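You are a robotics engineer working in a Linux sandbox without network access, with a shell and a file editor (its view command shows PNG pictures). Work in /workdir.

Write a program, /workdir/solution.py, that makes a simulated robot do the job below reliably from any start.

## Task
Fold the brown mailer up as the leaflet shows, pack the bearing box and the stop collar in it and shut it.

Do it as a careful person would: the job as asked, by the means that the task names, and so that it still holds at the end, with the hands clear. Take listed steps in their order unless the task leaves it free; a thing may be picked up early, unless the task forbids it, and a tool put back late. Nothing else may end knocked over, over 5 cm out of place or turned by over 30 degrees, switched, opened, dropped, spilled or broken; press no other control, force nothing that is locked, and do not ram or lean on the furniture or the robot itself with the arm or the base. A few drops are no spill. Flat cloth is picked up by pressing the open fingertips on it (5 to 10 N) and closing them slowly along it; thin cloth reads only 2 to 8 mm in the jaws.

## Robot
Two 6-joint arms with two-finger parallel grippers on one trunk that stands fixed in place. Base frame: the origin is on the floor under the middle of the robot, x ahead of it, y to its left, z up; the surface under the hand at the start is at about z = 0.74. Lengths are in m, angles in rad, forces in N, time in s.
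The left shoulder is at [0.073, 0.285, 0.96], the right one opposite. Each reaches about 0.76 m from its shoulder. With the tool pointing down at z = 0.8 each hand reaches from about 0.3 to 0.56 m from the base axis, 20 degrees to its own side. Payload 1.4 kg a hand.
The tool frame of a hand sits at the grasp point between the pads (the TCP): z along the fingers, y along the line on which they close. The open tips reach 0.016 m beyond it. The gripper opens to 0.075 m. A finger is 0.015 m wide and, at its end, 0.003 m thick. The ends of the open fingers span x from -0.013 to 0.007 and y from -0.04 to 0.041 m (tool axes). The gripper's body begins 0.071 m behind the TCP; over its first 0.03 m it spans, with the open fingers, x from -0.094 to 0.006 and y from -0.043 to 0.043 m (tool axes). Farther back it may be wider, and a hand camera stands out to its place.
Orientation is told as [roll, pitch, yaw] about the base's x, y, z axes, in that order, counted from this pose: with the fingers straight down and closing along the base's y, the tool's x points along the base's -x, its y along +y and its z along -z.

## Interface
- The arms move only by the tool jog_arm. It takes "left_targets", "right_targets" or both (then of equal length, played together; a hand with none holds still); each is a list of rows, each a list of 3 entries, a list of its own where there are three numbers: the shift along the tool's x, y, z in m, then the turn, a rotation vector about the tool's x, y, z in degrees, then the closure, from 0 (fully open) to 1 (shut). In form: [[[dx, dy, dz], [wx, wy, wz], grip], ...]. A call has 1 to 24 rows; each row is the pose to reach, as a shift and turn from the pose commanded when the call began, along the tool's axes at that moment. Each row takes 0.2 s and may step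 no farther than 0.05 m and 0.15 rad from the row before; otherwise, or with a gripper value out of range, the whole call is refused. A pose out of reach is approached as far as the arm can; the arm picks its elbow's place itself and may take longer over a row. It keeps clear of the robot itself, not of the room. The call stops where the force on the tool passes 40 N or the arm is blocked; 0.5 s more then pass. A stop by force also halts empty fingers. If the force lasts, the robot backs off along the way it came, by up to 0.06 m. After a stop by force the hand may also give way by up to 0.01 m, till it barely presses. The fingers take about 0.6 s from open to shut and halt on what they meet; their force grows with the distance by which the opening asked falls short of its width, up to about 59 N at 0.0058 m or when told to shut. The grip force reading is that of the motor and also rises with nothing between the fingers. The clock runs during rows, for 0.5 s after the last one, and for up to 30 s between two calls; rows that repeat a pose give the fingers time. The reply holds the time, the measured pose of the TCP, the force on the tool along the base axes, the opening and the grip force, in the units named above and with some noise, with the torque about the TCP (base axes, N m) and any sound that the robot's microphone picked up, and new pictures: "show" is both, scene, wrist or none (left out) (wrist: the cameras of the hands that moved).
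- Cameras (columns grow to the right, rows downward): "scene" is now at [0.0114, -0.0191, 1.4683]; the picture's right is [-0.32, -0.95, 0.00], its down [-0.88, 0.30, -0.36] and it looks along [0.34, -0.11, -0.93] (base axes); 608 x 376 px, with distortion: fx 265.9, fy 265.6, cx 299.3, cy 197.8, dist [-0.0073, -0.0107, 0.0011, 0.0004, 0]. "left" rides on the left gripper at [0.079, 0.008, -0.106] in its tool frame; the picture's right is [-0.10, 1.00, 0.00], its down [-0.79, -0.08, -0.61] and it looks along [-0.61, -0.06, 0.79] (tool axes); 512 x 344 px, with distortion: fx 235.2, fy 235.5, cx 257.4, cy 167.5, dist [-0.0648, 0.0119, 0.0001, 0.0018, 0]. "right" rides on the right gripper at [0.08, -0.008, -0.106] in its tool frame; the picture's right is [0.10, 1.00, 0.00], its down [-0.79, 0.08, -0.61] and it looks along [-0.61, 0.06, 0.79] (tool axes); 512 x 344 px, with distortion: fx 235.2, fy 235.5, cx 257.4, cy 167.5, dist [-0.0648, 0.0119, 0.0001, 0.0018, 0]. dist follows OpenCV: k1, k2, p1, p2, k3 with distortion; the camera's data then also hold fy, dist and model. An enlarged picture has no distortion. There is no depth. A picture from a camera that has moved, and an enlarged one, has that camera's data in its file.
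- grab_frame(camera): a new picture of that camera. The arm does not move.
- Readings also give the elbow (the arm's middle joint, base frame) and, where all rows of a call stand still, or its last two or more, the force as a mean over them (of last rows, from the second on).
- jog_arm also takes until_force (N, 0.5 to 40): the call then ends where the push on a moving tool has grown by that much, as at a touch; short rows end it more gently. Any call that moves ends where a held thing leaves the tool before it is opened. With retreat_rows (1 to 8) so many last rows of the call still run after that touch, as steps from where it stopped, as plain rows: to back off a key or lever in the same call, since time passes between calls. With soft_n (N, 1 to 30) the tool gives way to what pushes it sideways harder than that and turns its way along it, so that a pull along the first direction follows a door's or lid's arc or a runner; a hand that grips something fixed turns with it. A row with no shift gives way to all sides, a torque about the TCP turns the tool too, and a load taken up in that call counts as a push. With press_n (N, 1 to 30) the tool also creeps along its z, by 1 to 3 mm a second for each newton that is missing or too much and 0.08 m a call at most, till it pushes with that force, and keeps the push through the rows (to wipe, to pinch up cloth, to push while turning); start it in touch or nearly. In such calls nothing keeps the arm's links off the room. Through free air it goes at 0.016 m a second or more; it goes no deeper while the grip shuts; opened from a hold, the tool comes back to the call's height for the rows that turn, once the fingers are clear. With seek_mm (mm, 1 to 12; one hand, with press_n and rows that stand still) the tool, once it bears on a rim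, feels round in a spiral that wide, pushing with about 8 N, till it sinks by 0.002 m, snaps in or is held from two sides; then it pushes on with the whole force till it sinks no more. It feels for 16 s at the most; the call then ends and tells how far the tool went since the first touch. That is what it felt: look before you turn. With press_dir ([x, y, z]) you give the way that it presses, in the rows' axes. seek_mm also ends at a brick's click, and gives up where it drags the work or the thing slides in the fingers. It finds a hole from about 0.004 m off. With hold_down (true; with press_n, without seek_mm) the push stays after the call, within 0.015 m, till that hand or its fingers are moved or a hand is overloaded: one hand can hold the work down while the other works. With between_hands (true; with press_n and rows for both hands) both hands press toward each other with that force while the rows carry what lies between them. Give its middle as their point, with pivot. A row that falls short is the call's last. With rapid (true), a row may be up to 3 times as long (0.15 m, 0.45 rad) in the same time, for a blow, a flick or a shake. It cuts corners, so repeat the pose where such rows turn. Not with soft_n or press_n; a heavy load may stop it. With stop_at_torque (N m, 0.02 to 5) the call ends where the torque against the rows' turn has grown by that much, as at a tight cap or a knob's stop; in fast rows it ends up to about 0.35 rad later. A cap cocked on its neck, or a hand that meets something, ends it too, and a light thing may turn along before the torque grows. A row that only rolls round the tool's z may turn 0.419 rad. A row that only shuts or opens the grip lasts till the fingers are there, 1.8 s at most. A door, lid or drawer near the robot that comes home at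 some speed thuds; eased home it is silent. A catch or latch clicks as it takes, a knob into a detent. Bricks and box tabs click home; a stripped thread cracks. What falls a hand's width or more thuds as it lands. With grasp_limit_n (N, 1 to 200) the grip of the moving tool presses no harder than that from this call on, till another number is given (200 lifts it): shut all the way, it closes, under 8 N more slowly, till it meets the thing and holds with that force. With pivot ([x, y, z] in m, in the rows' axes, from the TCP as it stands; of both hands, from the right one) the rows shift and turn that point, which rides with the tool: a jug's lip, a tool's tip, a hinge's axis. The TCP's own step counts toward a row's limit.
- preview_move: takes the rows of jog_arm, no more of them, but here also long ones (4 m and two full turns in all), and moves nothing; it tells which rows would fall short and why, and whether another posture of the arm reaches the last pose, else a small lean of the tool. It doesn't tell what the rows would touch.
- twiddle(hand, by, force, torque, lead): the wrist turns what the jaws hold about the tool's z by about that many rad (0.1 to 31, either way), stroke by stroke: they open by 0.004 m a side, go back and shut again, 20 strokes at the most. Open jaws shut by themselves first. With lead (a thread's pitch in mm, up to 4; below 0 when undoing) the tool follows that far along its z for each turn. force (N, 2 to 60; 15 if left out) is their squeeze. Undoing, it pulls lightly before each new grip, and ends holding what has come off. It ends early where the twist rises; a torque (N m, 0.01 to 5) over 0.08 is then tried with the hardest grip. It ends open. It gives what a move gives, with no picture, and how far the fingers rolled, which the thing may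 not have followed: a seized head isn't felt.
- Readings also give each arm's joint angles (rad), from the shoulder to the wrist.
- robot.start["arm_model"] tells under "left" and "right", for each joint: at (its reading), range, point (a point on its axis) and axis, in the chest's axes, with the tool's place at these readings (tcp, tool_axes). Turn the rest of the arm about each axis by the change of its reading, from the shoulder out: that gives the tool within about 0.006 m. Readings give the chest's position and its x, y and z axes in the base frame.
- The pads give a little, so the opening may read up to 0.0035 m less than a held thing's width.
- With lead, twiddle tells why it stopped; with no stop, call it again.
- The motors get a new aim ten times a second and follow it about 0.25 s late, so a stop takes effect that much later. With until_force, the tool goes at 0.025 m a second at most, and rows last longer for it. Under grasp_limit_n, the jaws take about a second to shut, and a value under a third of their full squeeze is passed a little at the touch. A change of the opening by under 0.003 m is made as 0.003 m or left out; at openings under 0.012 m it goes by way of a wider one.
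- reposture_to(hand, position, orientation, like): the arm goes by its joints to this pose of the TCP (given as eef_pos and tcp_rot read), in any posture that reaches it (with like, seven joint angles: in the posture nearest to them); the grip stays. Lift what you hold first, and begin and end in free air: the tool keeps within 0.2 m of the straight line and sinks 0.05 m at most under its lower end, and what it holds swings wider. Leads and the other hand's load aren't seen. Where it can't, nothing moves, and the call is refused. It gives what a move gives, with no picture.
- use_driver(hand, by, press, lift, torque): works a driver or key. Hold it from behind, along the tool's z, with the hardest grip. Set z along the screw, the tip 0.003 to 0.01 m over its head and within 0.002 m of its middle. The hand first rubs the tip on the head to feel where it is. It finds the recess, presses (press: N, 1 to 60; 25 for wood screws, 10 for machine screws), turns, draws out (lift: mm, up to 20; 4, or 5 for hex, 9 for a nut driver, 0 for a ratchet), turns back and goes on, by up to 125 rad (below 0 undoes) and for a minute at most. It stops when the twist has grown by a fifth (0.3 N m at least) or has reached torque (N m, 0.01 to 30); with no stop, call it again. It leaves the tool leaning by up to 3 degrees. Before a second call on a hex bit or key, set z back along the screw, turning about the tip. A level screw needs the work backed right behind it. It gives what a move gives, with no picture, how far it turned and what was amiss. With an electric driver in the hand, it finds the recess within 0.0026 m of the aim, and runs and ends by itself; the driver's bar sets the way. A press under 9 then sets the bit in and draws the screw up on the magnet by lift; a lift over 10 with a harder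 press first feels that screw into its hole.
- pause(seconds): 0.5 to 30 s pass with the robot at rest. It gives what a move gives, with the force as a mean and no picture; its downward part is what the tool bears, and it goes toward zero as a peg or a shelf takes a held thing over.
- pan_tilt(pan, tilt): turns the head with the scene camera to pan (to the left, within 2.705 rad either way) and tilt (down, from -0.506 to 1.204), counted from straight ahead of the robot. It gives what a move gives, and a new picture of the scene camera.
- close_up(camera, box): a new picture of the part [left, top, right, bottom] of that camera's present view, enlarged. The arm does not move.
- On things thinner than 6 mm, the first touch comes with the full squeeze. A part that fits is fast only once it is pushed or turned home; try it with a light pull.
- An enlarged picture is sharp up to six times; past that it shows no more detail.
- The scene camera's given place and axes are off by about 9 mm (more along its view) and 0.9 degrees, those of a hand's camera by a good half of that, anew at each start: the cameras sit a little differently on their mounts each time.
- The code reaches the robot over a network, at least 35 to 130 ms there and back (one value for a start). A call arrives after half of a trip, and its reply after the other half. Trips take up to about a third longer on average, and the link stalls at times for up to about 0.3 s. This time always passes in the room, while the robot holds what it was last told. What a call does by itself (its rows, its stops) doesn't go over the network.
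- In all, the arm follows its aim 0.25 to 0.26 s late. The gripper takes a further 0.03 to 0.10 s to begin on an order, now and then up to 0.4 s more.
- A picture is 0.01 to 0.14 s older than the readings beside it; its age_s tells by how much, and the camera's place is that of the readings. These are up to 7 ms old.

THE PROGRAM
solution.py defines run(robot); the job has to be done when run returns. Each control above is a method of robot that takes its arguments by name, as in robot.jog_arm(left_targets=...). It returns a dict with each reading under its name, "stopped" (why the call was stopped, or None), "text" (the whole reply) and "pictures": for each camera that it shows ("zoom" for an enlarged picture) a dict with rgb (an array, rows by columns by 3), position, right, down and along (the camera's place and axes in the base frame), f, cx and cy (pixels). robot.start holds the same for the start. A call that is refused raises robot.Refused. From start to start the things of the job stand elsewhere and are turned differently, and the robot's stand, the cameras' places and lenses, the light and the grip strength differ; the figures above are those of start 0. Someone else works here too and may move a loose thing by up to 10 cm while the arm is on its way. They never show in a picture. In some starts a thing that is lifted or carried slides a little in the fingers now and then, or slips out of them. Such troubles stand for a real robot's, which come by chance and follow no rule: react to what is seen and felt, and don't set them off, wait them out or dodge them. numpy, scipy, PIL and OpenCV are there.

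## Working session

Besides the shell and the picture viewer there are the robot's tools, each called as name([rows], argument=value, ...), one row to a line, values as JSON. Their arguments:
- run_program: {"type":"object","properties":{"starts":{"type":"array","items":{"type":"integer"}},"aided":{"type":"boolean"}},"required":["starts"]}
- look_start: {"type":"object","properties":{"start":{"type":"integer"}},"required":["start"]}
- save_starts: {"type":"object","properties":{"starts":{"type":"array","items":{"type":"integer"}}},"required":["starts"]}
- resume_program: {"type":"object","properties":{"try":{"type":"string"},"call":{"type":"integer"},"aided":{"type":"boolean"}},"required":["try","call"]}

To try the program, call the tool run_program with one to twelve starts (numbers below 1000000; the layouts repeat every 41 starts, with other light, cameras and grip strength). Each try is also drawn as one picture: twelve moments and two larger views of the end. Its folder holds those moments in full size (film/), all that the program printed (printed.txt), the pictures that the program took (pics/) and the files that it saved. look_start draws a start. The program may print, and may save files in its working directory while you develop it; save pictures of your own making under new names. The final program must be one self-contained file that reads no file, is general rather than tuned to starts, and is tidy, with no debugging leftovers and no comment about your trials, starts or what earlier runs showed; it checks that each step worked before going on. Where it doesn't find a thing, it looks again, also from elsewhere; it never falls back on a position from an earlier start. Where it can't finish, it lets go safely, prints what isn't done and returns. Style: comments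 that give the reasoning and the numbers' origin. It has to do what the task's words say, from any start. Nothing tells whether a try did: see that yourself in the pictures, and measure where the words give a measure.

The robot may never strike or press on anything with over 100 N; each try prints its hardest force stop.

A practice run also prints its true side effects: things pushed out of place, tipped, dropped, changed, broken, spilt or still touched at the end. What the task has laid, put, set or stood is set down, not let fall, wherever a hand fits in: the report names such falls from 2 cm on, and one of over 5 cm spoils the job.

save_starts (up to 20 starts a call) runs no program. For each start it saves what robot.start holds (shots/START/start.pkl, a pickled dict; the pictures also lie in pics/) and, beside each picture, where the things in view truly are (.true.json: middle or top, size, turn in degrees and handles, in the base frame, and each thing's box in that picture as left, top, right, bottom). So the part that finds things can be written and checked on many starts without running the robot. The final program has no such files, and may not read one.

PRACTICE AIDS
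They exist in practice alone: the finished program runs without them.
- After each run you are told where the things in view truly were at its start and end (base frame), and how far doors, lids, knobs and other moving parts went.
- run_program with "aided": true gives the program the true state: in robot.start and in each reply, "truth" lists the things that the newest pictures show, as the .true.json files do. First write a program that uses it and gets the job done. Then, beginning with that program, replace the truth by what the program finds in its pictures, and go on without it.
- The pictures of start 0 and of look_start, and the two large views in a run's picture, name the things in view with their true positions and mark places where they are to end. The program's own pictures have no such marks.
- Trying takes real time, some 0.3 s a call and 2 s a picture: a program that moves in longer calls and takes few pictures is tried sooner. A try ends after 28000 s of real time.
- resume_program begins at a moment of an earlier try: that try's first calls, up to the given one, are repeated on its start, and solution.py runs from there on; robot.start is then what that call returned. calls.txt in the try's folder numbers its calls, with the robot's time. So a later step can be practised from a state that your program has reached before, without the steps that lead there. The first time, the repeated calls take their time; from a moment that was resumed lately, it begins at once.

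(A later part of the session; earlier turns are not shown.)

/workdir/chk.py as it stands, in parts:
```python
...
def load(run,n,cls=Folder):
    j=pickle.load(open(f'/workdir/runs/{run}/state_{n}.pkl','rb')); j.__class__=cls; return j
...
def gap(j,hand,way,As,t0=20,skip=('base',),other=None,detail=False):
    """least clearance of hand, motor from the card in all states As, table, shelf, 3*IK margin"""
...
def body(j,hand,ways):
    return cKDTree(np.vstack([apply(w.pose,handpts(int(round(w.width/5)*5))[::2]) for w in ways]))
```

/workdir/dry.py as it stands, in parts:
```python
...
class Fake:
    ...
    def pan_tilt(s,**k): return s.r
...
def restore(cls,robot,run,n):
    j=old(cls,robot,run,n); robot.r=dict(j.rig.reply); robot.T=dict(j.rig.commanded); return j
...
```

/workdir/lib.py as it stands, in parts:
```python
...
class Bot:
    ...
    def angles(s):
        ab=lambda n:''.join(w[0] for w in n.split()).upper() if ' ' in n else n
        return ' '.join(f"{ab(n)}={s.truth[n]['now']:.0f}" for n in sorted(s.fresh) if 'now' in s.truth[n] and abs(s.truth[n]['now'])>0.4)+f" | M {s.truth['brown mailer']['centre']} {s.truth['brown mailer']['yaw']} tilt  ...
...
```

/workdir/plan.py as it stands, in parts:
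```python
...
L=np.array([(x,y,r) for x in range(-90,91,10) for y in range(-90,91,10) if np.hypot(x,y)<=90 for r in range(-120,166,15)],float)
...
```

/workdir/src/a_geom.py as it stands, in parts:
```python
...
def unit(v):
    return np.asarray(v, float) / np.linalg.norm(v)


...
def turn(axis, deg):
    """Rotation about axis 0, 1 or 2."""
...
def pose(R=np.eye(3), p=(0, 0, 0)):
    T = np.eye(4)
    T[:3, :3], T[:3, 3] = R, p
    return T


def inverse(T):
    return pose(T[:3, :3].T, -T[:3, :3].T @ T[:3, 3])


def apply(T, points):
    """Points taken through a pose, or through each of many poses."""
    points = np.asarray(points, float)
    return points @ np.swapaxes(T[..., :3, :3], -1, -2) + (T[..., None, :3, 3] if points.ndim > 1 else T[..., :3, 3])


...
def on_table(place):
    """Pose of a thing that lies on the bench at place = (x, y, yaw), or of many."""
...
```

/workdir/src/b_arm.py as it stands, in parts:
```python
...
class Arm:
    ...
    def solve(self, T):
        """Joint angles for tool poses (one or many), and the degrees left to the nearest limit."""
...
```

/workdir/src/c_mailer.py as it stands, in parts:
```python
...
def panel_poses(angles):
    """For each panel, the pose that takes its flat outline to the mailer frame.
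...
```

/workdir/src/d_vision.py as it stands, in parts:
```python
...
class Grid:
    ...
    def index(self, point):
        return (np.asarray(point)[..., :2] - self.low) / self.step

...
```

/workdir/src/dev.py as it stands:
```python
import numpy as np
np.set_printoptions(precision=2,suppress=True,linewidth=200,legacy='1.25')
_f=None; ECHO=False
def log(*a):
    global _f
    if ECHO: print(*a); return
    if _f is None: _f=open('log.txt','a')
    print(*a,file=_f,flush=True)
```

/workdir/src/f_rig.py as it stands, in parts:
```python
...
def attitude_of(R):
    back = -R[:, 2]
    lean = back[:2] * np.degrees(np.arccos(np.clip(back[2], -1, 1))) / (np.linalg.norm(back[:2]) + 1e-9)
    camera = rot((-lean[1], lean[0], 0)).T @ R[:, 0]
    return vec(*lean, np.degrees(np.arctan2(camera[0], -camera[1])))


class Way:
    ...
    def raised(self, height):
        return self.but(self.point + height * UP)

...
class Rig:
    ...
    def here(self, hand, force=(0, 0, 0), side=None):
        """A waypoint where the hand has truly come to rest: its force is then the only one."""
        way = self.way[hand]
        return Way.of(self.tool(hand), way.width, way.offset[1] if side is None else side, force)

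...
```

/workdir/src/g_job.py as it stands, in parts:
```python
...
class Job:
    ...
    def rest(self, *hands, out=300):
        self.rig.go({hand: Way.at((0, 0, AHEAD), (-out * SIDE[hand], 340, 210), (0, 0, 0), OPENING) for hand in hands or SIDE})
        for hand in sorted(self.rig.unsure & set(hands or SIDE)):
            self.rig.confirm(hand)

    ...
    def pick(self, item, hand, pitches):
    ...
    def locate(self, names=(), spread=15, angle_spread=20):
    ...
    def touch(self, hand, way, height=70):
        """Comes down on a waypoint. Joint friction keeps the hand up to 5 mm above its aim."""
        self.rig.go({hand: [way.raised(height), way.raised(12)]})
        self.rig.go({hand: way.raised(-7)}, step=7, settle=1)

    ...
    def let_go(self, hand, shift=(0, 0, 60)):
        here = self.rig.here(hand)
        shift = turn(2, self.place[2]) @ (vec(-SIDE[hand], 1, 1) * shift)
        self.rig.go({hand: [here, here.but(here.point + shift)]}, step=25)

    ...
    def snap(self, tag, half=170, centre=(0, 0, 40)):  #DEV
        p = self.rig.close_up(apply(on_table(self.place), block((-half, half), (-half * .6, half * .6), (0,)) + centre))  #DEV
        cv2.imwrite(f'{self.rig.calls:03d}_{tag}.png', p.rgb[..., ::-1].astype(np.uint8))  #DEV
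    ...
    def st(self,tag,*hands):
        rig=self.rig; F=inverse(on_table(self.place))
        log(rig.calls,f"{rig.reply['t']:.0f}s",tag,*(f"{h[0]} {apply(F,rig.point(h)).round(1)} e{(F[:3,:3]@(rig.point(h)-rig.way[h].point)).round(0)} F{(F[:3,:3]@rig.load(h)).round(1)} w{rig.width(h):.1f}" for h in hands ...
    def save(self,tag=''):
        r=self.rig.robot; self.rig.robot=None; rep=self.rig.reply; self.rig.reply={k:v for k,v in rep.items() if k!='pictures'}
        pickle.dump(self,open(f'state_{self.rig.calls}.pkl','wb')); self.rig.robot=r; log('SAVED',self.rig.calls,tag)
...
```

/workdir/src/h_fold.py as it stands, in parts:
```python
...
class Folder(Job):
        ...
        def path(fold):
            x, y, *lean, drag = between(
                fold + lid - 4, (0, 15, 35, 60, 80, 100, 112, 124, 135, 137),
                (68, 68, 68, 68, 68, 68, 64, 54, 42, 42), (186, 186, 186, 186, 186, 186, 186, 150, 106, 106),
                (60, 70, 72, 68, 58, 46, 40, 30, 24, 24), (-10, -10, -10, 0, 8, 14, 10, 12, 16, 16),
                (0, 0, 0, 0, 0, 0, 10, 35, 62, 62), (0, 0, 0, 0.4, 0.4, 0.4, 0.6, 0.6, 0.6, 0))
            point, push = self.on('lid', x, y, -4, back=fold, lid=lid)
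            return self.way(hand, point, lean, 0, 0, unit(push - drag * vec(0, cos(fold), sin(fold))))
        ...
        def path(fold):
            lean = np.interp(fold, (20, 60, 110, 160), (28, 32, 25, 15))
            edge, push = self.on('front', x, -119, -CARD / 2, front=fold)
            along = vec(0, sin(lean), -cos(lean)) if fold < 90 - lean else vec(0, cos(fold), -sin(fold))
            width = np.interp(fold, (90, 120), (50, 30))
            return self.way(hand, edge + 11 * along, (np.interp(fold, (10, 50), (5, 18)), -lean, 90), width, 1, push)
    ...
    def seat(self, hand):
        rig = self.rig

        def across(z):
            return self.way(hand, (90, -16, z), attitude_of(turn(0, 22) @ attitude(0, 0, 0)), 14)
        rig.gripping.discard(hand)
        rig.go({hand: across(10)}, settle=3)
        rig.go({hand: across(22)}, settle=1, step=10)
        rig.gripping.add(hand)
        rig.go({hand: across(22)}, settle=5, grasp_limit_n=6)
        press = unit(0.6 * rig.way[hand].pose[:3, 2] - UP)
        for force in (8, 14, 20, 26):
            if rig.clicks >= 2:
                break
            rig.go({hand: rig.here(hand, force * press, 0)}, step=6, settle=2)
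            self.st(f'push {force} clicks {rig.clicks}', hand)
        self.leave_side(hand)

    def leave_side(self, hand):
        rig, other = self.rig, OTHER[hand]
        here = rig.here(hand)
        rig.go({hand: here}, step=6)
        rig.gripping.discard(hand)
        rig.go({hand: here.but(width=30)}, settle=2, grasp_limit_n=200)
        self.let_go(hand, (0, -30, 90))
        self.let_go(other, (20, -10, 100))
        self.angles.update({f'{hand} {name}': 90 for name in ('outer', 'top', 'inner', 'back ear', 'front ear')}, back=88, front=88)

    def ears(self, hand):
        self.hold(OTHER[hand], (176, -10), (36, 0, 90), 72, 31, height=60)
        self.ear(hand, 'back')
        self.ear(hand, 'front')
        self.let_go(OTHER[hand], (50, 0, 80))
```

View /workdir/v/m.png

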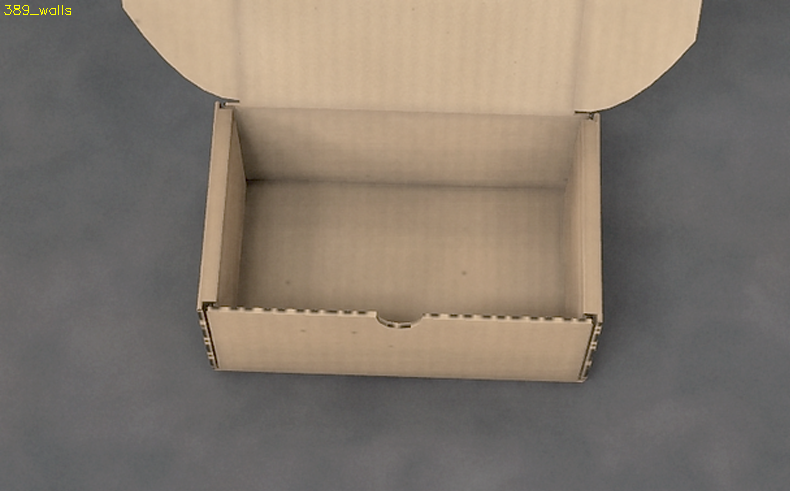

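```bash
cd /workdir
ls v | head -40; cat src/e_bench.py
```

```text
a.png
m.png
from e_calib import *  #DEV


# ---------------------------------------------------------------- the bench and the goods

def opened(mask, size):
    return cv2.morphologyEx(mask.astype(np.uint8), cv2.MORPH_OPEN, np.ones((size, size), np.uint8))


def largest_hull(mask, whole=False):
    """The convex hull of the largest patch of a mask, or of the whole of it, as a mask."""
    hull = np.zeros(mask.shape, np.uint8)
    patches, _ = cv2.findContours(mask, cv2.RETR_EXTERNAL, cv2.CHAIN_APPROX_SIMPLE)
    if patches:
        cv2.fillConvexPoly(hull, cv2.convexHull(np.vstack(patches) if whole else max(patches, key=cv2.contourArea)), 1)
    return hull


class Bench:
    """Maps of how far each spot lies inside the bench top and away from the leaflet.

    The top is the large dark patch round the blank. Floor and wall are over twice as bright,
    and the leaflet, which stands within the top's outline, is four times as bright."""

    def __init__(self, picture, place):
        self.grid = Grid((0, -900), (1100, 900), 4)
        rgb, seen = picture.from_above(self.grid, 0)
        blank = self.grid.distance(self.grid.fill(footprint(place, {})))
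        light = rgb.sum(-1) / np.median(rgb.sum(-1)[seen & (blank > 20) & (blank < 80)])
        slope = np.hypot(*np.gradient(np.log(cv2.GaussianBlur(light, (0, 0), 1) + 0.05)))
        even = seen & (light < 1.7) & (slope < 0.045)       # floor in shadow is dark too, but beyond a step
        top = largest_hull(opened(even | (blank < 20), 13))         # legs and rails are under 52 mm thick
        top = largest_hull(top & (even | (blank < 0)), True)
        self.inside = -self.grid.distance(top)
        leaflet = largest_hull(opened(seen & (light > 2.8) & (blank > 8) & (self.inside > 8), 3))
        self.from_leaflet = self.grid.distance(leaflet)

    def margin(self, points):
        return self.grid.lookup(self.inside, points)

    def leaflet_gap(self, points):
        return self.grid.lookup(self.from_leaflet, points)


class Item:
    """One of the two goods: its shape, its tint in a picture and where it was last seen."""

    def __init__(self, name, rim, height, tint, squeeze):
        self.name, self.tint, self.squeeze = name, tint, squeeze
        self.corners = np.array([(x, y, z) for x, y in rim for z in (0, height)], float)
        self.height, self.width = height, 2 * self.corners[:, 0].max()
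        self.round = len(rim) > 4
        self.place = None

    def tinted(self, rgb):
        """Half the item's own warmth keeps clear of both card and bench."""
        return warmth(rgb) / self.tint > 0.55

    def spot(self, picture, bench, around=None, reach=130):
        """Rough place of the patch that has the item's tint and about its size, or None."""
        grid = Grid((100, -700), (800, 700), 3) if around is None else Grid(around[:2] - reach, around[:2] + reach, 2)
        rgb, seen = picture.from_above(grid, 0.7 * self.height)
        likely = (bench.leaflet_gap(grid.points) > 0) & (bench.margin(grid.points) > -70)
        mask = opened(self.tinted(rgb) & seen & likely.reshape(grid.shape), 2)
        _, _, boxes, middles = cv2.connectedComponentsWithStats(cv2.dilate(mask, np.ones((3, 3), np.uint8)))
        fitting = [(box[4], k) for k, box in enumerate(boxes) if k and
                   box[4] * grid.step ** 2 > 300 and max(box[2:4]) * grid.step < 2 * self.width]
        return grid.point(middles[max(fitting)[1]][::-1]) if fitting else None

    def fit(self, picture, spot, floor=0):
        """Exact place of the item near spot, or None if the patch there has not its outline.

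        The patch's extent in 36 directions is compared with that of the item's shape; directions
        in which the robot or the picture's edge cuts it off are left out."""
        def shape(place):
            return picture.project(apply(on_table(place), self.corners + floor * UP))

        near = np.zeros(picture.size, np.uint8)
        region = picture.project(block((-60, 60), (-60, 60), (0, self.height)) + (*spot[:2], TABLE))
        cv2.fillConvexPoly(near, cv2.convexHull(region.astype(np.int32)), 1)
        rgb = cv2.GaussianBlur(picture.rgb, (0, 0), 1)
        own = self.tinted(rgb) & (near > 0) & (picture.hidden == 0)
        if own.sum() < 40:
            return None
        if not self.round:      # half of the box's top is a white label, twice as bright as its blue
            white = (rgb.min(-1) > 0.95 * np.median(rgb[own].max(-1))) & (abs(warmth(rgb)) < 0.07)
            own |= white & (near > 0) & (picture.hidden == 0)
        pixels = np.argwhere(largest_hull(opened(own, 2)))[:, ::-1].astype(float)
        if len(pixels) < 40:
            return None
        ways = np.array([(cos(a), sin(a)) for a in range(0, 360, 10)])
        extent, ends = (pixels @ ways.T).max(0), pixels[(pixels @ ways.T).argmax(0)]
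        free = np.all([picture.lookup(picture.hidden, ends + 3 * way, 1) == 0 for way in ways[::4]], 0)
        if free.sum() < 14:
            return None
        scale = np.ptp(shape((*spot[:2], 0)) @ ways.T, axis=0).min() / self.width      # pixels to the mm

        def misfit(place):
            return ((shape(place) @ ways.T).max(0) - extent)[free] / scale

        best = min((least_squares(misfit, (*spot[:2], yaw), loss='soft_l1', max_nfev=25)
                    for yaw in ((0,) if self.round else (0, 30, 60))), key=lambda result: result.cost)
        miss = np.percentile(abs(best.fun), 80)
        log('  item', self.name, best.x.round(1), 'miss', round(miss, 1), free.sum())  #DEV
        return best.x if miss < 2 + 1.5 / scale else None


def goods():
    """Sizes as measured in pictures. The carton is gripped gently, the heavy brass ring firmly."""
    return [Item('bearing box', [(27, 27), (-27, 27), (-27, -27), (27, -27)], 18, -0.33, 14),
            Item('stop collar', arc(0, 0, 22, 0, 345, 24), 17, 0.45, 25)]
```

```bash
cd /workdir && python3 - <<'E'
s=open('src/h_fold.py').read()
s=s.replace('''        for force in (8, 14, 20, 26):
            if rig.clicks >= 2:
                break
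            rig.go({hand: rig.here(hand, force * press, 0)}, step=6, settle=2)
            self.st(f'push {force} clicks {rig.clicks}', hand)
        self.leave_side(hand)

    def leave_side(self, hand):
        rig, other = self.rig, OTHER[hand]
        here''','''        for force in (8, 14, 20):
            if not rig.clicks:
                rig.go({hand: rig.here(hand, force * press, 0)}, step=6, settle=2)
                self.st(f'push {force} clicks {rig.clicks}', hand)
        here''').replace('''        self.let_go(hand, (0, -30, 90))
        self.let_go(other, (20, -10, 100))
''','''        self.let_go(hand, (0, -30, 90))
        self.let_go(OTHER[hand], (20, -10, 100))
        rig.go({OTHER[hand]: self.way(OTHER[hand], (200, -40, 150), (10, 0, 60))})
        self.touch(hand, self.way(hand, (89, -10, 67), (0, -8, 90)), 35)
        rig.go({hand: rig.here(hand, -25 * UP)}, step=8, settle=2)
        self.st(f'top clicks {rig.clicks}', hand)
        self.let_go(hand)
''')
open('src/h_fold.py','w').write(s)
E
cat > src/i_shut.py <<'E'
from h_fold import *  #DEV


def facing(back, jaw):
    """Lean and roll of a hand whose wrist lies toward back and whose finger 1 lies toward jaw."""
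    z = -unit(back)
    y = unit(jaw - (jaw @ z) * z)
    return attitude_of(np.column_stack([np.cross(y, z), y, z]))


class Packer(Folder):
    def pack(self, item, hand, spot, goal_roll, pitch):
        rig = self.rig
        roll, pitch, way = self.pick(item, hand, (pitch,))
        target = apply(on_table(self.place), (*spot, 0))
        carry = on_table((*target[:2], self.place[2] - AHEAD + goal_roll - roll)) @ inverse(on_table((*item.place[:2], 0)))
        goal = Way.of(carry @ way.pose, item.width).raised(CARD)
        axis = goal.pose[:3, 2] / goal.pose[2, 2]
        over = goal.but(goal.point + 90 * (UP + 0.4 * (axis - UP)))
        rig.go({hand: [way.raised(90), over]}, step=30, settle=1)
        self.st('over', hand)
        rig.go({hand: goal.raised(12)}, step=15)
        rig.go({hand: goal.raised(-4)}, step=6, settle=1)
        self.st('set', hand)
        rig.gripping.discard(hand)
        way = rig.here(hand).but(width=item.width + 7)
        rig.go({hand: [way] * 3 + [over.but(width=way.width)]}, step=20, grasp_limit_n=200)

    def on_wall(self, hand):
        way = self.way(hand, (90, -10, WALL + CARD), (30, 0, 90))
        self.touch(hand, way, 50)
        self.rig.go({hand: self.rig.here(hand, 20 * unit(0.4 * way.pose[:3, 2] - UP))}, step=14, settle=1)
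        self.st('on wall', hand)

    def at_tuck(self, hand, lid, fold, width=0, side=35, depth=24, shift=0, force=0):
        T = panel_poses({**self.angles, 'lid': lid, 'tuck': fold})['tuck']
        lean = facing(T[:3, :3] @ (sin(side), cos(side), 0), T[:3, 2])
        return self.way(hand, apply(T, (35, TUCK_Y + depth, shift)), lean, width, 0, (0, force, 0))
E
cat > q1.py <<'E'
from chk import *
from i_shut import *
j=load('061_start17',389,Packer); R,Lh='right','left'
print(j.angles)
A=dict(j.angles); A['lid']=-26
hold=j.way(Lh,(90,-10,66),(30,0,90)); B=body(j,Lh,[hold])
for side in (15,25,35,45):
  print('side',side)
  for lid,fold in ((-26,10),(-26,25),(-26,40),(-26,70),(-26,105),(10,60),(50,30)):
    w=j.at_tuck(R,lid,fold,10,side)
    print(lid,fold,gap(j,R,w,[{**A,'lid':lid,'tuck':fold}],20,('base','tuck'),B,True),j.rig.arms[R].solve(w.pose)[0].round())
E
python3 q1.py
```

```text
{'back': 88, 'right wing': 21, 'front': 88, 'lid': -20.771577428516494, 'left back ear': 90, 'right back ear': 90, 'left front ear': 90, 'right front ear': 90, 'left outer': 90, 'left top': 90, 'left inner': 90, 'right outer': 90, 'right top': 90, 'right inner': 90}
side 15
-26 10 {'card': 39, 'motor': 99, 'tab': 99, 'shelf': 99, 'ik': -369, 'hands': 99} [ 24.  70.  14. 106. -21. -63.]
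-26 25 {'card': 39, 'motor': 99, 'tab': 99, 'shelf': 99, 'ik': -208, 'hands': 99} [ 27.  67.  14.  95. -15. -60.]
-26 40 {'card': 39, 'motor': 99, 'tab': 99, 'shelf': 99, 'ik': -54, 'hands': 99} [ 30.  61.  23.  79.  -7. -59.]
-26 70 {'card': 39, 'motor': 99, 'tab': 99, 'shelf': 99, 'ik': 99, 'hands': 30} [ 37.  27.  96.  14.  12. -62.]
-26 105 {'card': 35, 'motor': 99, 'tab': 99, 'shelf': 99, 'ik': 98, 'hands': 6} [ 43.  35. 126. -56.  28. -80.]
10 60 {'card': 39, 'motor': 99, 'tab': 99, 'shelf': 89, 'ik': 99, 'hands': 27} [ 49.  19. 132. -36.  33. -70.]
50 30 {'card': 39, 'motor': 99, 'tab': 99, 'shelf': -5, 'ik': 55, 'hands': 99} [ 61.  31. 146. -70.  46. -74.]
side 25
-26 10 {'card': 38, 'motor': 99, 'tab': 99, 'shelf': 99, 'ik': -315, 'hands': 99} [ 22.  70.  14. 102. -30. -64.]
-26 25 {'card': 38, 'motor': 99, 'tab': 99, 'shelf': 99, 'ik': -156, 'hands': 99} [ 24.  66.  14.  91. -24. -62.]
-26 40 {'card': 38, 'motor': 99, 'tab': 99, 'shelf': 99, 'ik': 45, 'hands': 99} [ 27.  48.  48.  62. -16. -61.]
-26 70 {'card': 38, 'motor': 99, 'tab': 99, 'shelf': 99, 'ik': 99, 'hands': 48} [ 33.  23. 103.   6.  -0. -65.]
-26 105 {'card': 33, 'motor': 99, 'tab': 99, 'shelf': 99, 'ik': 81, 'hands': 23} [ 39.  33. 131. -62.  15. -81.]
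10 60 {'card': 38, 'motor': 99, 'tab': 99, 'shelf': 88, 'ik': 99, 'hands': 47} [ 45.  16. 139. -44.  19. -73.]
50 30 {'card': 38, 'motor': 99, 'tab': 99, 'shelf': -5, 'ik': 24, 'hands': 99} [ 57.  31. 152. -81.  33. -78.]
side 35
-26 10 {'card': 35, 'motor': 99, 'tab': 99, 'shelf': 99, 'ik': -259, 'hands': 99} [ 19.  70.  14.  99. -39. -64.]
-26 25 {'card': 35, 'motor': 99, 'tab': 99, 'shelf': 99, 'ik': -106, 'hands': 99} [ 21.  67.  14.  87. -33. -63.]
-26 40 {'card': 35, 'motor': 99, 'tab': 99, 'shelf': 99, 'ik': 86, 'hands': 99} [ 23.  42.  61.  51. -27. -62.]
-26 70 {'card': 36, 'motor': 99, 'tab': 99, 'shelf': 99, 'ik': 99, 'hands': 99} [ 29.  21. 109.  -1. -12. -67.]
-26 105 {'card': 30, 'motor': 99, 'tab': 99, 'shelf': 99, 'ik': 69, 'hands': 43} [ 34.  32. 134. -66.  -0. -82.]
10 60 {'card': 36, 'motor': 99, 'tab': 99, 'shelf': 92, 'ik': 97, 'hands': 99} [ 40.  15. 143. -50.   5. -75.]
50 30 {'card': 35, 'motor': 99, 'tab': 99, 'shelf': 1, 'ik': -1, 'hands': 99} [ 52.  32. 157. -89.  18. -80.]
side 45
-26 10 {'card': 33, 'motor': 99, 'tab': 99, 'shelf': 99, 'ik': -201, 'hands': 99} [ 16.  71.  14.  95. -48. -64.]
-26 25 {'card': 33, 'motor': 99, 'tab': 99, 'shelf': 99, 'ik': -57, 'hands': 99} [ 18.  64.  21.  79. -43. -63.]
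-26 40 {'card': 33, 'motor': 99, 'tab': 99, 'shelf': 99, 'ik': 99, 'hands': 99} [ 20.  38.  70.  41. -37. -63.]
-26 70 {'card': 33, 'motor': 99, 'tab': 99, 'shelf': 99, 'ik': 99, 'hands': 99} [ 24.  21. 112.  -8. -25. -69.]
-26 105 {'card': 27, 'motor': 99, 'tab': 99, 'shelf': 99, 'ik': 60, 'hands': 99} [ 29.  33. 135. -69. -15. -83.]
10 60 {'card': 33, 'motor': 99, 'tab': 99, 'shelf': 99, 'ik': 90, 'hands': 99} [ 34.  15. 146. -56. -11. -77.]
50 30 {'card': 33, 'motor': 99, 'tab': 99, 'shelf': 13, 'ik': -20, 'hands': 99} [ 45.  34. 160. -96.   1. -81.]
```

```bash
cd /workdir && cat > q2.py <<'E'
from chk import *
from i_shut import *
import itertools
j=load('061_start17',389,Packer); R,Lh='right','left'
A=dict(j.angles); A.update({'back':89,'tuck':50})
def corner(hand,lid,w,e,b,r,flip,d=38,s=72,rear=-10):
    P=panel_poses({**A,'lid':lid,'right wing':w}); L=P['lid'][:3,:3]
    B=apply(P['right wing'],(WING_X+d,LID_Y+s,-3))
    back=vec(cos(e)*cos(b),sin(e)*cos(b),-sin(b)); side=unit(np.cross(back,(0,0,1))); n=np.cross(side,back)
    jaw=n*cos(r)+side*sin(r)
    nB=d*sin(w); width=max(0,(nB-rear)/jaw[2]) if w>20 else 0
    return j.way(hand,B,facing(L@back,flip*L@jaw),min(width,75),flip), apply(inverse(P['lid']),B)-(0,LID_Y,0)-width*jaw,width
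for lid,w in ((-26,0),(-10,0),(-26,50),(-10,50),(-26,100),(-10,100),(20,100),(45,100)):
  print('lid',lid,'w',w); res=[]
  S={**A,'lid':lid,'right wing':w,'left wing':w}
  for e,b,r,flip in itertools.product((10,20,30,40,50),(-30,-20,-10,0,10),(0,20,40),(1,-1)):
    way,a,width=corner(R,lid,w,e,b,r,flip)
    g=gap(j,R,way,[S],12,('base','right wing','lid'),None,True); g2=gap(j,R,way,[S],45,('base',),None,True)
    res.append((min(min(g.values()),g2['card']+6,25),e,b,r,flip,a.round(),round(width),g['card'],g2['card'],g['ik']))
  for flip in (1,-1):
    ok=[x for x in res if x[4]==flip and (w<100 or x[5][0]<68)]
    ok.sort(key=lambda x:-x[0]-.2*x[2])
    print(' ',flip,' | '.join(f'{x[0]} e{x[1]} b{x[2]} r{x[3]} ik{x[9]}'+(f' A{x[5][:2].astype(int)}' if w==100 else '') for x in ok[:4]))
E
python3 q2.py
```

```text
lid -26 w 0
  1 25 e10 b-10 r0 ik36 | 25 e10 b-10 r20 ik37 | 25 e10 b-10 r40 ik37 | 25 e20 b-10 r0 ik59
  -1 25 e10 b-10 r40 ik34 | 25 e20 b-10 r20 ik59 | 25 e20 b-10 r40 ik59 | 25 e30 b-10 r20 ik74
lid -10 w 0
  1 25 e20 b0 r0 ik50 | 25 e20 b0 r20 ik50 | 25 e30 b0 r0 ik59 | 25 e30 b0 r20 ik61
  -1 25 e20 b0 r0 ik52 | 25 e20 b0 r20 ik52 | 25 e20 b0 r40 ik52 | 25 e30 b0 r0 ik72
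lid -26 w 50
  1 25 e10 b-10 r0 ik38 | 25 e10 b-10 r20 ik38 | 25 e10 b-10 r40 ik39 | 25 e20 b-10 r0 ik60
  -1 25 e20 b0 r0 ik27 | 25 e10 b-10 r40 ik35 | 25 e20 b-10 r20 ik52 | 25 e20 b-10 r40 ik59
lid -10 w 50
  1 25 e20 b0 r0 ik51 | 25 e20 b0 r20 ik51 | 25 e30 b0 r0 ik74 | 25 e30 b0 r20 ik73
  -1 25 e20 b0 r0 ik51 | 25 e20 b0 r20 ik51 | 25 e30 b0 r0 ik66 | 25 e30 b0 r20 ik77
lid -26 w 100
  1 13 e50 b-30 r40 ik99 A[ 61 123] | 6 e20 b0 r40 ik45 A[ 65 109] | 8 e30 b-10 r40 ik85 A[ 65 111] | 9 e40 b-20 r40 ik99 A[ 64 116]
  -1 13 e50 b-30 r40 ik88 A[ 61 123] | 8 e30 b-10 r40 ik85 A[ 65 111] | 5 e20 b0 r40 ik39 A[ 65 109] | 9 e40 b-20 r40 ik95 A[ 64 116]
lid -10 w 100
  1 5 e30 b10 r20 ik9 A[62 83] | 13 e50 b-30 r40 ik99 A[ 61 123] | 6 e20 b0 r40 ik52 A[ 65 109] | 4 e20 b10 r20 ik13 A[65 86]
  -1 9 e40 b0 r20 ik80 A[67 85] | 6 e20 b10 r20 ik6 A[65 86] | 6 e30 b10 r20 ik6 A[62 83] | 13 e50 b-30 r40 ik88 A[ 61 123]
lid 20 w 100
  1 6 e10 b10 r20 ik9 A[67 88] | 5 e30 b10 r20 ik56 A[62 83] | 13 e50 b-30 r40 ik87 A[ 61 123] | 6 e20 b0 r40 ik47 A[ 65 109]
  -1 12 e10 b10 r20 ik29 A[67 88] | 12 e20 b10 r20 ik59 A[65 86] | 12 e30 b10 r20 ik89 A[62 83] | 12 e40 b10 r20 ik99 A[61 80]
lid 45 w 100
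  1 5 e10 b10 r20 ik5 A[67 88] | 5 e30 b10 r20 ik51 A[62 83] | 6 e20 b0 r40 ik27 A[ 65 109] | 4 e20 b10 r20 ik34 A[65 86]
  -1 12 e10 b10 r20 ik39 A[67 88] | 12 e20 b10 r20 ik69 A[65 86] | 12 e30 b10 r20 ik99 A[62 83] | 12 e40 b10 r20 ik99 A[61 80]
```

```bash
cd /workdir && cat >> src/i_shut.py <<'E'

    def bend_tuck(self, hand):
        rig, lid = self.rig, min(self.angles['lid'] - 4, -10)
        first = 19 - lid
        self.on_wall(OTHER[hand])
        rig.go({hand: [self.at_tuck(hand, lid, first + 20, OPENING, depth=110, shift=-20),
                       self.at_tuck(hand, lid, first, OPENING, depth=75, shift=-14)]})
        rig.go({hand: self.at_tuck(hand, lid, first, OPENING, shift=-14)}, step=15)
        self.st('astride', hand)
        rig.go({hand: self.at_tuck(hand, lid, first, 20, force=1)}, step=15)
        self.st('closing', hand)
        rig.gripping.add(hand)
        rig.go({hand: rig.way[hand]}, settle=4, grasp_limit_n=25)
        self.st('gripped', hand)
        for fold in (75, 108):
            rig.go({hand: self.at_tuck(hand, lid, fold, 20, force=1.5)}, step=15, settle=1)
            self.st('bent', hand)
        rig.go({hand: self.at_tuck(hand, lid, 58, 20)}, step=15)
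        rig.gripping.discard(hand)
        rig.go({hand: [self.at_tuck(hand, lid, 58, 50)]}, settle=3, grasp_limit_n=200)
        rig.go({hand: self.at_tuck(hand, lid, 58, 50, depth=110)}, step=25)
        self.let_go(OTHER[hand], (30, 0, 60))
        self.angles['tuck'] = 50
E
cat > solution.py <<'E'
import sys; sys.path.insert(0,'/workdir/src')
from i_shut import *
def run(robot):
    j=Packer.restore(robot,'061_start17',389); rig=j.rig; R,Lh='right','left'
    if getattr(j,'dry',0): j.see=lambda *a:True; rig.hand_picture=lambda h:None; rig.width=lambda h:52 if h==Lh else 42
    j.pack(j.items[0],Lh,(-25,-4),0,20); j.rest(Lh)
    j.pack(j.items[1],R,(42,0),90,0); j.rest(R)
    j.locate(['lid']); j.snap('packed'); j.save()
    j.bend_tuck(R); j.rest(); j.locate(['lid','tuck']); j.snap('tuck',200,(0,30,90))
    j.save()
    robot.pan_tilt(pan=2.5,tilt=-0.5)
E
./dry.py
```

```text
grasp 44.85018665511393 20 33.757490667244305
grasp 0 0 40.0
LID 401 {'hand right': 9} ['run:7']
LID 403 {'hand right': 11} ['run:7']
LID 404 {'hand right': 9} ['run:7']
LID 416 {'hand right': 9} ['run:9']
dry ok, t=758
```

resume_program(try="061_start17", call=389, aided=true)

```text
start 17: the program ran to its end; ended at 765 s after 37 calls; force stops 0; side effects: none; picture: runs/062_start17/film.png
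truly, at the start (base frame, m): brown mailer middle [0.416, -0.052, 0.741], turned -105.0 degrees; bearing box middle [0.534, 0.222, 0.749], turned 45.0 degrees; brown mailer inside top [0.42, -0.053, 0.743], turned -105.0 degrees; stop collar middle [0.528, -0.239, 0.748], turned 26.0 degrees; brown mailer right inner wall middle [0.367, -0.24, 0.742], turned to -0.0 degrees (shut 90.0, open 0.0); brown mailer right wall top middle [0.376, -0.207, 0.742], turned to -0.0 degrees (shut 90.0, open 0.0); brown mailer right outer wall middle [0.385, -0.173, 0.742], turned to 0.0 degrees (shut 90.0, open 0.0); brown mailer right front ear middle [0.303, -0.141, 0.742], turned to 0.0 degrees (shut 90.0, open 0.0); brown mailer left inner wall middle [0.465, 0.136, 0.742], turned to 0.0 degrees (shut 90.0, open 0.0)
truly, at the end (base frame, m): brown mailer middle [0.433, -0.006, 0.741], turned -92.0 degrees; bearing box middle [0.424, 0.015, 0.752], turned -1.0 degrees; brown mailer inside top [0.437, -0.006, 0.743], turned -92.0 degrees; stop collar middle [0.431, -0.052, 0.751], turned 115.0 degrees; brown mailer right wall top middle [0.43, -0.096, 0.805], turned to 87.1 degrees (shut 90.0, open 0.0); brown mailer right lid wing middle [0.509, -0.113, 0.856], turned to 18.2 degrees (shut 90.0, open 0.0); brown mailer left wall top middle [0.436, 0.084, 0.805], turned to 87.3 degrees (shut 90.0, open 0.0); brown mailer right outer wall middle [0.43, -0.1, 0.773], turned to 89.6 degrees (shut 90.0, open 0.0); brown mailer left lid wing middle [0.523, 0.096, 0.852], turned to 0.0 degrees (shut 90.0, open 0.0); brown mailer right inner wall middle [0.43, -0.093, 0.774], turned to 92.3 degrees (shut 90.0, open 0.0); brown mailer left outer wall middle [0.437, 0.087, 0.773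], turned to 89.6 degrees (shut 90.0, open 0.0); brown mailer left inner wall middle [0.436, 0.08, 0.774], turned to 92.0 degrees (shut 90.0, open 0.0); brown mailer left back ear middle [0.468, 0.083, 0.772], turned to 89.5 degrees (shut 90.0, open 0.0); brown mailer tuck flap middle [0.535, -0.01, 0.924], turned to 56.0 degrees (shut 90.0, open 0.0); brown mailer front wall middle [0.376, -0.004, 0.773], turned to 89.4 degrees (shut 90.0, open 0.0); brown mailer lid middle [0.519, -0.009, 0.852], turned to -29.8 degrees (shut 90.0, open 0.0)
truly, parts that move: brown mailer right inner wall turns from 90 (shut) to 0 (open) degrees: -0 at the start, -0 to 102.8 on the way, 92.3 at the end; brown mailer right wall top turns from 90 (shut) to 0 (open) degrees: -0 at the start, -0 to 88.2 on the way, 87.1 at the end; brown mailer right outer wall turns from 90 (shut) to 0 (open) degrees: 0 at the start, 0 to 90.4 on the way, 89.6 at the end; brown mailer right front ear turns from 90 (shut) to 0 (open) degrees: 0 at the start, 0 to 0 on the way, 0 at the end; brown mailer left inner wall turns from 90 (shut) to 0 (open) degrees: 0 at the start, 0 to 99.2 on the way, 92 at the end; brown mailer right lid wing turns from 90 (shut) to 0 (open) degrees: 18.2 at the start, 18.2 to 18.2 on the way, 18.2 at the end; brown mailer left wall top turns from 90 (shut) to 0 (open) degrees: 80 at the start, 80 to 88.5 on the way, 87.3 at the end; brown mailer left lid wing turns from 90 (shut) to 0 (open) degrees: 0 at the start, 0 to 0 on the way, 0 at the end
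```

```bash
cd /workdir && X='^ >' ./rr 200 | sed -E 's/ (BW|FW|L[BF]E|R[BF]E|[LR][IO]W|[LR]WT)=(8[6-9]|9[0-3])//g' | cut -c1-200; ./vv 2 0.9
```

```text
/workdir/runs/062_start17/
grasp 44.85018665511393 20 33.757490667244305
 item bearing box [434.9 504.6 45.8] miss 0.7 36
392 693s down l [-510.7 -13.8 8.9] e[1 2 3] F[0.5 -0.1 0.2] w75.0 | lid=-26 RLW=18 M[432, -6, 741] -92.0
393 696s grip l [-511.4 -15 7.4] e[0 1 1] F[-0.1 -0.3 0] w53.7 | lid=-26 RLW=18 M[432, -6, 741] -92.0
394 701s over l [-26.2 -19.7 96.8] e[-1 -6 -2] F[-1.5 -2.5 -0.9] w53.7 | lid=-26 M[432, -6, 741] -92.0
396 705s set l [-24.3 -2.5 8] e[1 -1 3] F[-1.3 -1.5 1.9] w53.7 | lid=-26 RLW=18 M[432, -6, 741] -92.0
grasp 0 0 40.0
 item stop collar [430.7 -498.1 -12.3] miss 1.6 36
401 712s down r [494.8 14.9 8.3] e[2 5 4] F[1.6 1.2 0.9] w75.0 | lid=-26 RLW=18 M[432, -6, 741] -92.0
402 716s grip r [492.9 12.4 4.7] e[-0 2 1] F[0.1 0.7 -0] w43.6 | lid=-26 RLW=18 M[432, -6, 741] -92.0
403 720s over r [43.2 -1.6 95.2] e[1 -2 -2] F[0.7 -1 -1.2] w43.6 | lid=-26 RLW=18 M[432, -6, 741] -92.0
405 724s set r [42 -0.5 8.6] e[0 -1 6] F[0.2 -1 2.3] w43.6 | lid=-26 RLW=18 M[432, -6, 741] -92.0
locate [436.4 -5 -91.8 -20.8] moved [0 -0 0] 197 0.92 | lid=-26 RLW=18 M[432, -6, 741] -92.0
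SAVED 409 
412 736s on wall l [-87.7 -7.2 67.8] e[3 0 1] F[-2.4 -0.8 19.6] w0.0 | lid=-26 RLW=18 M[432, -6, 741] -92.0
414 742s astride r [35.9 114.2 194.5] e[1 -0 5] F[0.6 -0.6 0.1] w74.9 | lid=-26 RLW=18 M[432, -6, 741] -92.0
415 746s closing r [35.5 109.6 194.8] e[1 8 9] F[0.9 -2.3 -0.3] w19.9 | lid=-22 RLW=18 TF=9 M[432, -6, 741] -92.0
416 748s gripped r [35.3 104 193.9] e[0 3 9] F[0.6 -1 1.6] w2.3 | lid=-28 RLW=18 TF=46 M[433, -6, 741] -92.0
417 750s bent r [34.7 94 182.1] e[-0 4 4] F[-0.6 -0.4 0.5] w2.3 | lid=-31 RLW=18 TF=79 M[433, -6, 741] -92.0
418 752s bent r [35.9 85.8 164.1] e[1 1 -2] F[1.7 -1.8 1.6] w2.3 | lid=-31 RLW=18 TF=111 M[433, -6, 741] -92.0
locate [437.1 -5.5 -91.4 -24.7 52] moved [0.7 -0.5 0.4] 181 0.87 | lid=-30 RLW=18 TF=56 M[433, -6, 741] -92.0
SAVED 425 
28.06:28
```

View /workdir/v/m.png

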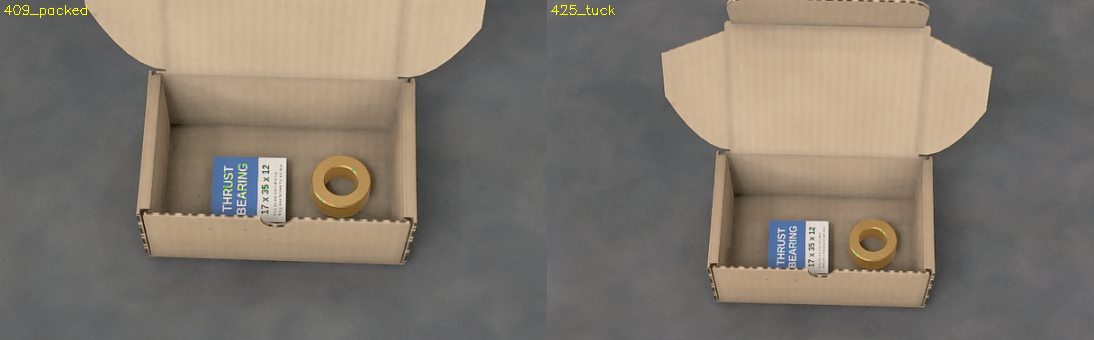

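```bash
cd /workdir && cat >> src/i_shut.py <<'E'

    def at_wing(self, hand, lid, fold, push=0, swing=0, out=38, off=3):
        poses = panel_poses({**self.angles, 'lid': lid, 'right wing': fold})
        R = turn(0, self.angles['back'] + max(lid, -10))
        lean = facing(R @ (cos(30), sin(30), 0), -R @ (sin(25) * sin(30), -sin(25) * cos(30), cos(25)))
        width = np.interp(fold, (15, 50, 100), (0, 40, 46))
        force = push * poses['right wing'][:3, 2] + poses['lid'][:3, :3] @ (0, -0.5 * push, swing)
        return self.way(hand, apply(poses['right wing'], (WING_X + out, LID_Y + 72, -off)), lean, width, -1, force)

    def wings(self):
        rig, lid = self.rig, self.angles['lid'] - 4

        def both(*ways, **options):
            rig.go({hand: [self.at_wing(hand, *way) for way in ways] for hand in SIDE}, **options)
        both((lid, 0, 0, 0, 90, 14))
        both((lid, 0, 0, 0, 38, 14), step=20)
        self.st('behind')
        for fold in (25, 50, 75, 102):
            both((lid + 0.12 * fold, fold, 2.5 * min(fold / 55, 1)), step=12)
            self.st(f'wings {fold}')
        for L in (0, 12, 24, 36, 46):
            both((L, 102, 2.5, 1), step=10)
            self.st(f'lid {L}')
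E
cat > solution.py <<'E'
import sys; sys.path.insert(0,'/workdir/src')
from i_shut import *
def run(robot):
    j=Packer.restore(robot,'062_start17',425); rig=j.rig; R,Lh='right','left'
    j.wings(); j.snap('wings',200,(0,0,70))
    j.save()
    robot.pan_tilt(pan=2.5,tilt=-0.5)
E
NOLID=1 ./dry.py; cat > q3.py <<'E'
from chk import *
from i_shut import *
j=load('062_start17',425,Packer)
for h in SIDE:
 for a in ((-29,0,0,0,90,14),(-29,0,0,0,38,14),(-26,25),(-23,50),(-20,75),(-17,102),(0,102),(24,102),(46,102)):
    w=j.at_wing(h,*a); S={**j.angles,'lid':a[0],'right wing':a[1],'left wing':a[1]}
    print(a,gap(j,h,w,[S],12,('base',h+' wing','lid'),None,True),gap(j,h,w,[S],45,('base',),None,True)['card'],j.rig.arms[h].solve(w.pose)[0].round())
E
python3 q3.py
```

```text
REACH 426 left -25.7 [  4.  88.  14. 100.  58. -54.]
(-29, 0, 0, 0, 90, 14) {'card': 99, 'motor': 99, 'tab': 72, 'shelf': 99, 'ik': -78} 99 [  4.  88.  14. 100.  58. -54.]
(-29, 0, 0, 0, 38, 14) {'card': 99, 'motor': 99, 'tab': 72, 'shelf': 99, 'ik': -38} 26 [ -1.  87.  14.  91.  60. -65.]
(-26, 25) {'card': 44, 'motor': 99, 'tab': 88, 'shelf': 99, 'ik': 36} 30 [ -2.  70.  45.  76.  60. -65.]
(-23, 50) {'card': 23, 'motor': 99, 'tab': 95, 'shelf': 99, 'ik': 45} 22 [ -3.  67.  49.  73.  60. -68.]
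(-20, 75) {'card': 11, 'motor': 99, 'tab': 99, 'shelf': 99, 'ik': 65} 5 [ -5.  62.  57.  67.  61. -72.]
(-17, 102) {'card': 1, 'motor': 99, 'tab': 99, 'shelf': 99, 'ik': 75} -1 [ -7.  60.  62.  61.  61. -76.]
(0, 102) {'card': 7, 'motor': 99, 'tab': 94, 'shelf': 99, 'ik': 78} 0 [ -7.  49.  83.  40.  60. -77.]
(24, 102) {'card': 7, 'motor': 99, 'tab': 83, 'shelf': 99, 'ik': 86} 0 [ -8.  37. 112.  -0.  57. -76.]
(46, 102) {'card': 7, 'motor': 99, 'tab': 71, 'shelf': 99, 'ik': 94} 0 [ -9.  36. 130. -38.  54. -74.]
(-29, 0, 0, 0, 90, 14) {'card': 99, 'motor': 99, 'tab': 73, 'shelf': 99, 'ik': -62} 99 [ -7.  86.  17.  97. -59.  55.]
(-29, 0, 0, 0, 38, 14) {'card': 99, 'motor': 99, 'tab': 73, 'shelf': 99, 'ik': 9} 28 [ -1.  74.  41.  76. -60.  66.]
(-26, 25) {'card': 44, 'motor': 99, 'tab': 89, 'shelf': 99, 'ik': 41} 30 [ -0.  64.  56.  69. -60.  67.]
(-23, 50) {'card': 24, 'motor': 99, 'tab': 96, 'shelf': 99, 'ik': 49} 21 [  1.  62.  59.  67. -60.  70.]
(-20, 75) {'card': 12, 'motor': 99, 'tab': 99, 'shelf': 99, 'ik': 68} 4 [  3.  58.  66.  61. -61.  74.]
(-17, 102) {'card': 1, 'motor': 99, 'tab': 99, 'shelf': 99, 'ik': 79} 0 [  5.  56.  70.  55. -61.  78.]
(0, 102) {'card': 7, 'motor': 99, 'tab': 94, 'shelf': 99, 'ik': 83} 0 [  6.  46.  89.  35. -60.  79.]
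(24, 102) {'card': 7, 'motor': 99, 'tab': 83, 'shelf': 99, 'ik': 92} 0 [  7.  34. 116.  -4. -56.  79.]
(46, 102) {'card': 7, 'motor': 99, 'tab': 71, 'shelf': 99, 'ik': 99} 0 [  8.  35. 133. -41. -53.  76.]Traceback (most recent call last):
  File "/workdir/./dry.py", line 47, in <module>
    os.chdir('/tmp/dry'); runpy.run_path('/workdir/solution.py')['run'](fake); print('dry ok, t=%.0f'%fake.r['t'])
                          ~~~~~~~~~~~~~~~~~~~~~~~~~~~~~~~~~~~~~~~~~~~~~^^^^^^
  File "/workdir/solution.py", line 5, in run
    j.wings(); j.snap('wings',200,(0,0,70))
    ~~~~~~~^^
  File "/workdir/src/i_shut.py", line 76, in wings
    both((lid, 0, 0, 0, 90, 14))
    ~~~~^^^^^^^^^^^^^^^^^^^^^^^^
  File "/workdir/src/i_shut.py", line 75, in both
    rig.go({hand: [self.at_wing(hand, *way) for way in ways] for hand in SIDE}, **options)
    ~~~~~~^^^^^^^^^^^^^^^^^^^^^^^^^^^^^^^^^^^^^^^^^^^^^^^^^^^^^^^^^^^^^^^^^^^^^^^^^^^^^^^^
  File "/workdir/src/f_rig.py", line 143, in go
    self.play(rows + rows[-1:] * settle, **options)
    ~~~~~~~~~^^^^^^^^^^^^^^^^^^^^^^^^^^^^^^^^^^^^^^
  File "/workdir/src/f_rig.py", line 155, in play
    self.check(rows)  #DEV
    ~~~~~~~~~~^^^^^^
  File "/workdir/./dry.py", line 35, in check
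    oldcheck(rig,rows); j=JOB[0] if JOB else None
    ~~~~~~~~^^^^^^^^^^
  File "/workdir/src/f_rig.py", line 237, in check
    if m<-4: raise Failed('reach')
             ^^^^^^^^^^^^^^^^^^^^^
a_geom.Failed: reach
```

```bash
cd /workdir && python3 - <<'E'
s=open('src/i_shut.py').read()
a=s.index("        for fold in (75, 108):"); b=s.index("        self.let_go(OTHER[hand], (30, 0, 60))")
s=s[:a]+'''        for path in (((10, 20, -1), (50, 5, -1.5)), ((10, 50, 0), (-24, 106, 1.5)), ((-10, 58, 0),)):
            rig.go({hand: [self.at_tuck(hand, lid, fold, 20, force=force) for lid, fold, force in path]}, step=15, settle=1)
            self.st('bent', hand)
        rig.gripping.discard(hand)
        rig.go({hand: [self.at_tuck(hand, -10, 58, 50)]}, settle=3, grasp_limit_n=200)
        rig.go({hand: self.at_tuck(hand, -10, 58, 50, depth=100)}, step=25)
'''+s[b:].replace("self.angles['tuck'] = 50","self.angles.update(lid=-6, tuck=52)")
s=s.replace("max(lid, -10))","max(lid, -4))")
open('src/i_shut.py','w').write(s)
E
cat > solution.py <<'E'
import sys; sys.path.insert(0,'/workdir/src')
from i_shut import *
def run(robot):
    j=Packer.restore(robot,'062_start17',409); rig=j.rig; R,Lh='right','left'
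    j.bend_tuck(R); j.rest(); j.locate(['lid','tuck']); j.save()
    j.wings(); j.snap('wings',200,(0,0,70))
    j.save()
    robot.pan_tilt(pan=2.5,tilt=-0.5)
E
NOLID=1 ./dry.py
```

```text
dry ok, t=779
```

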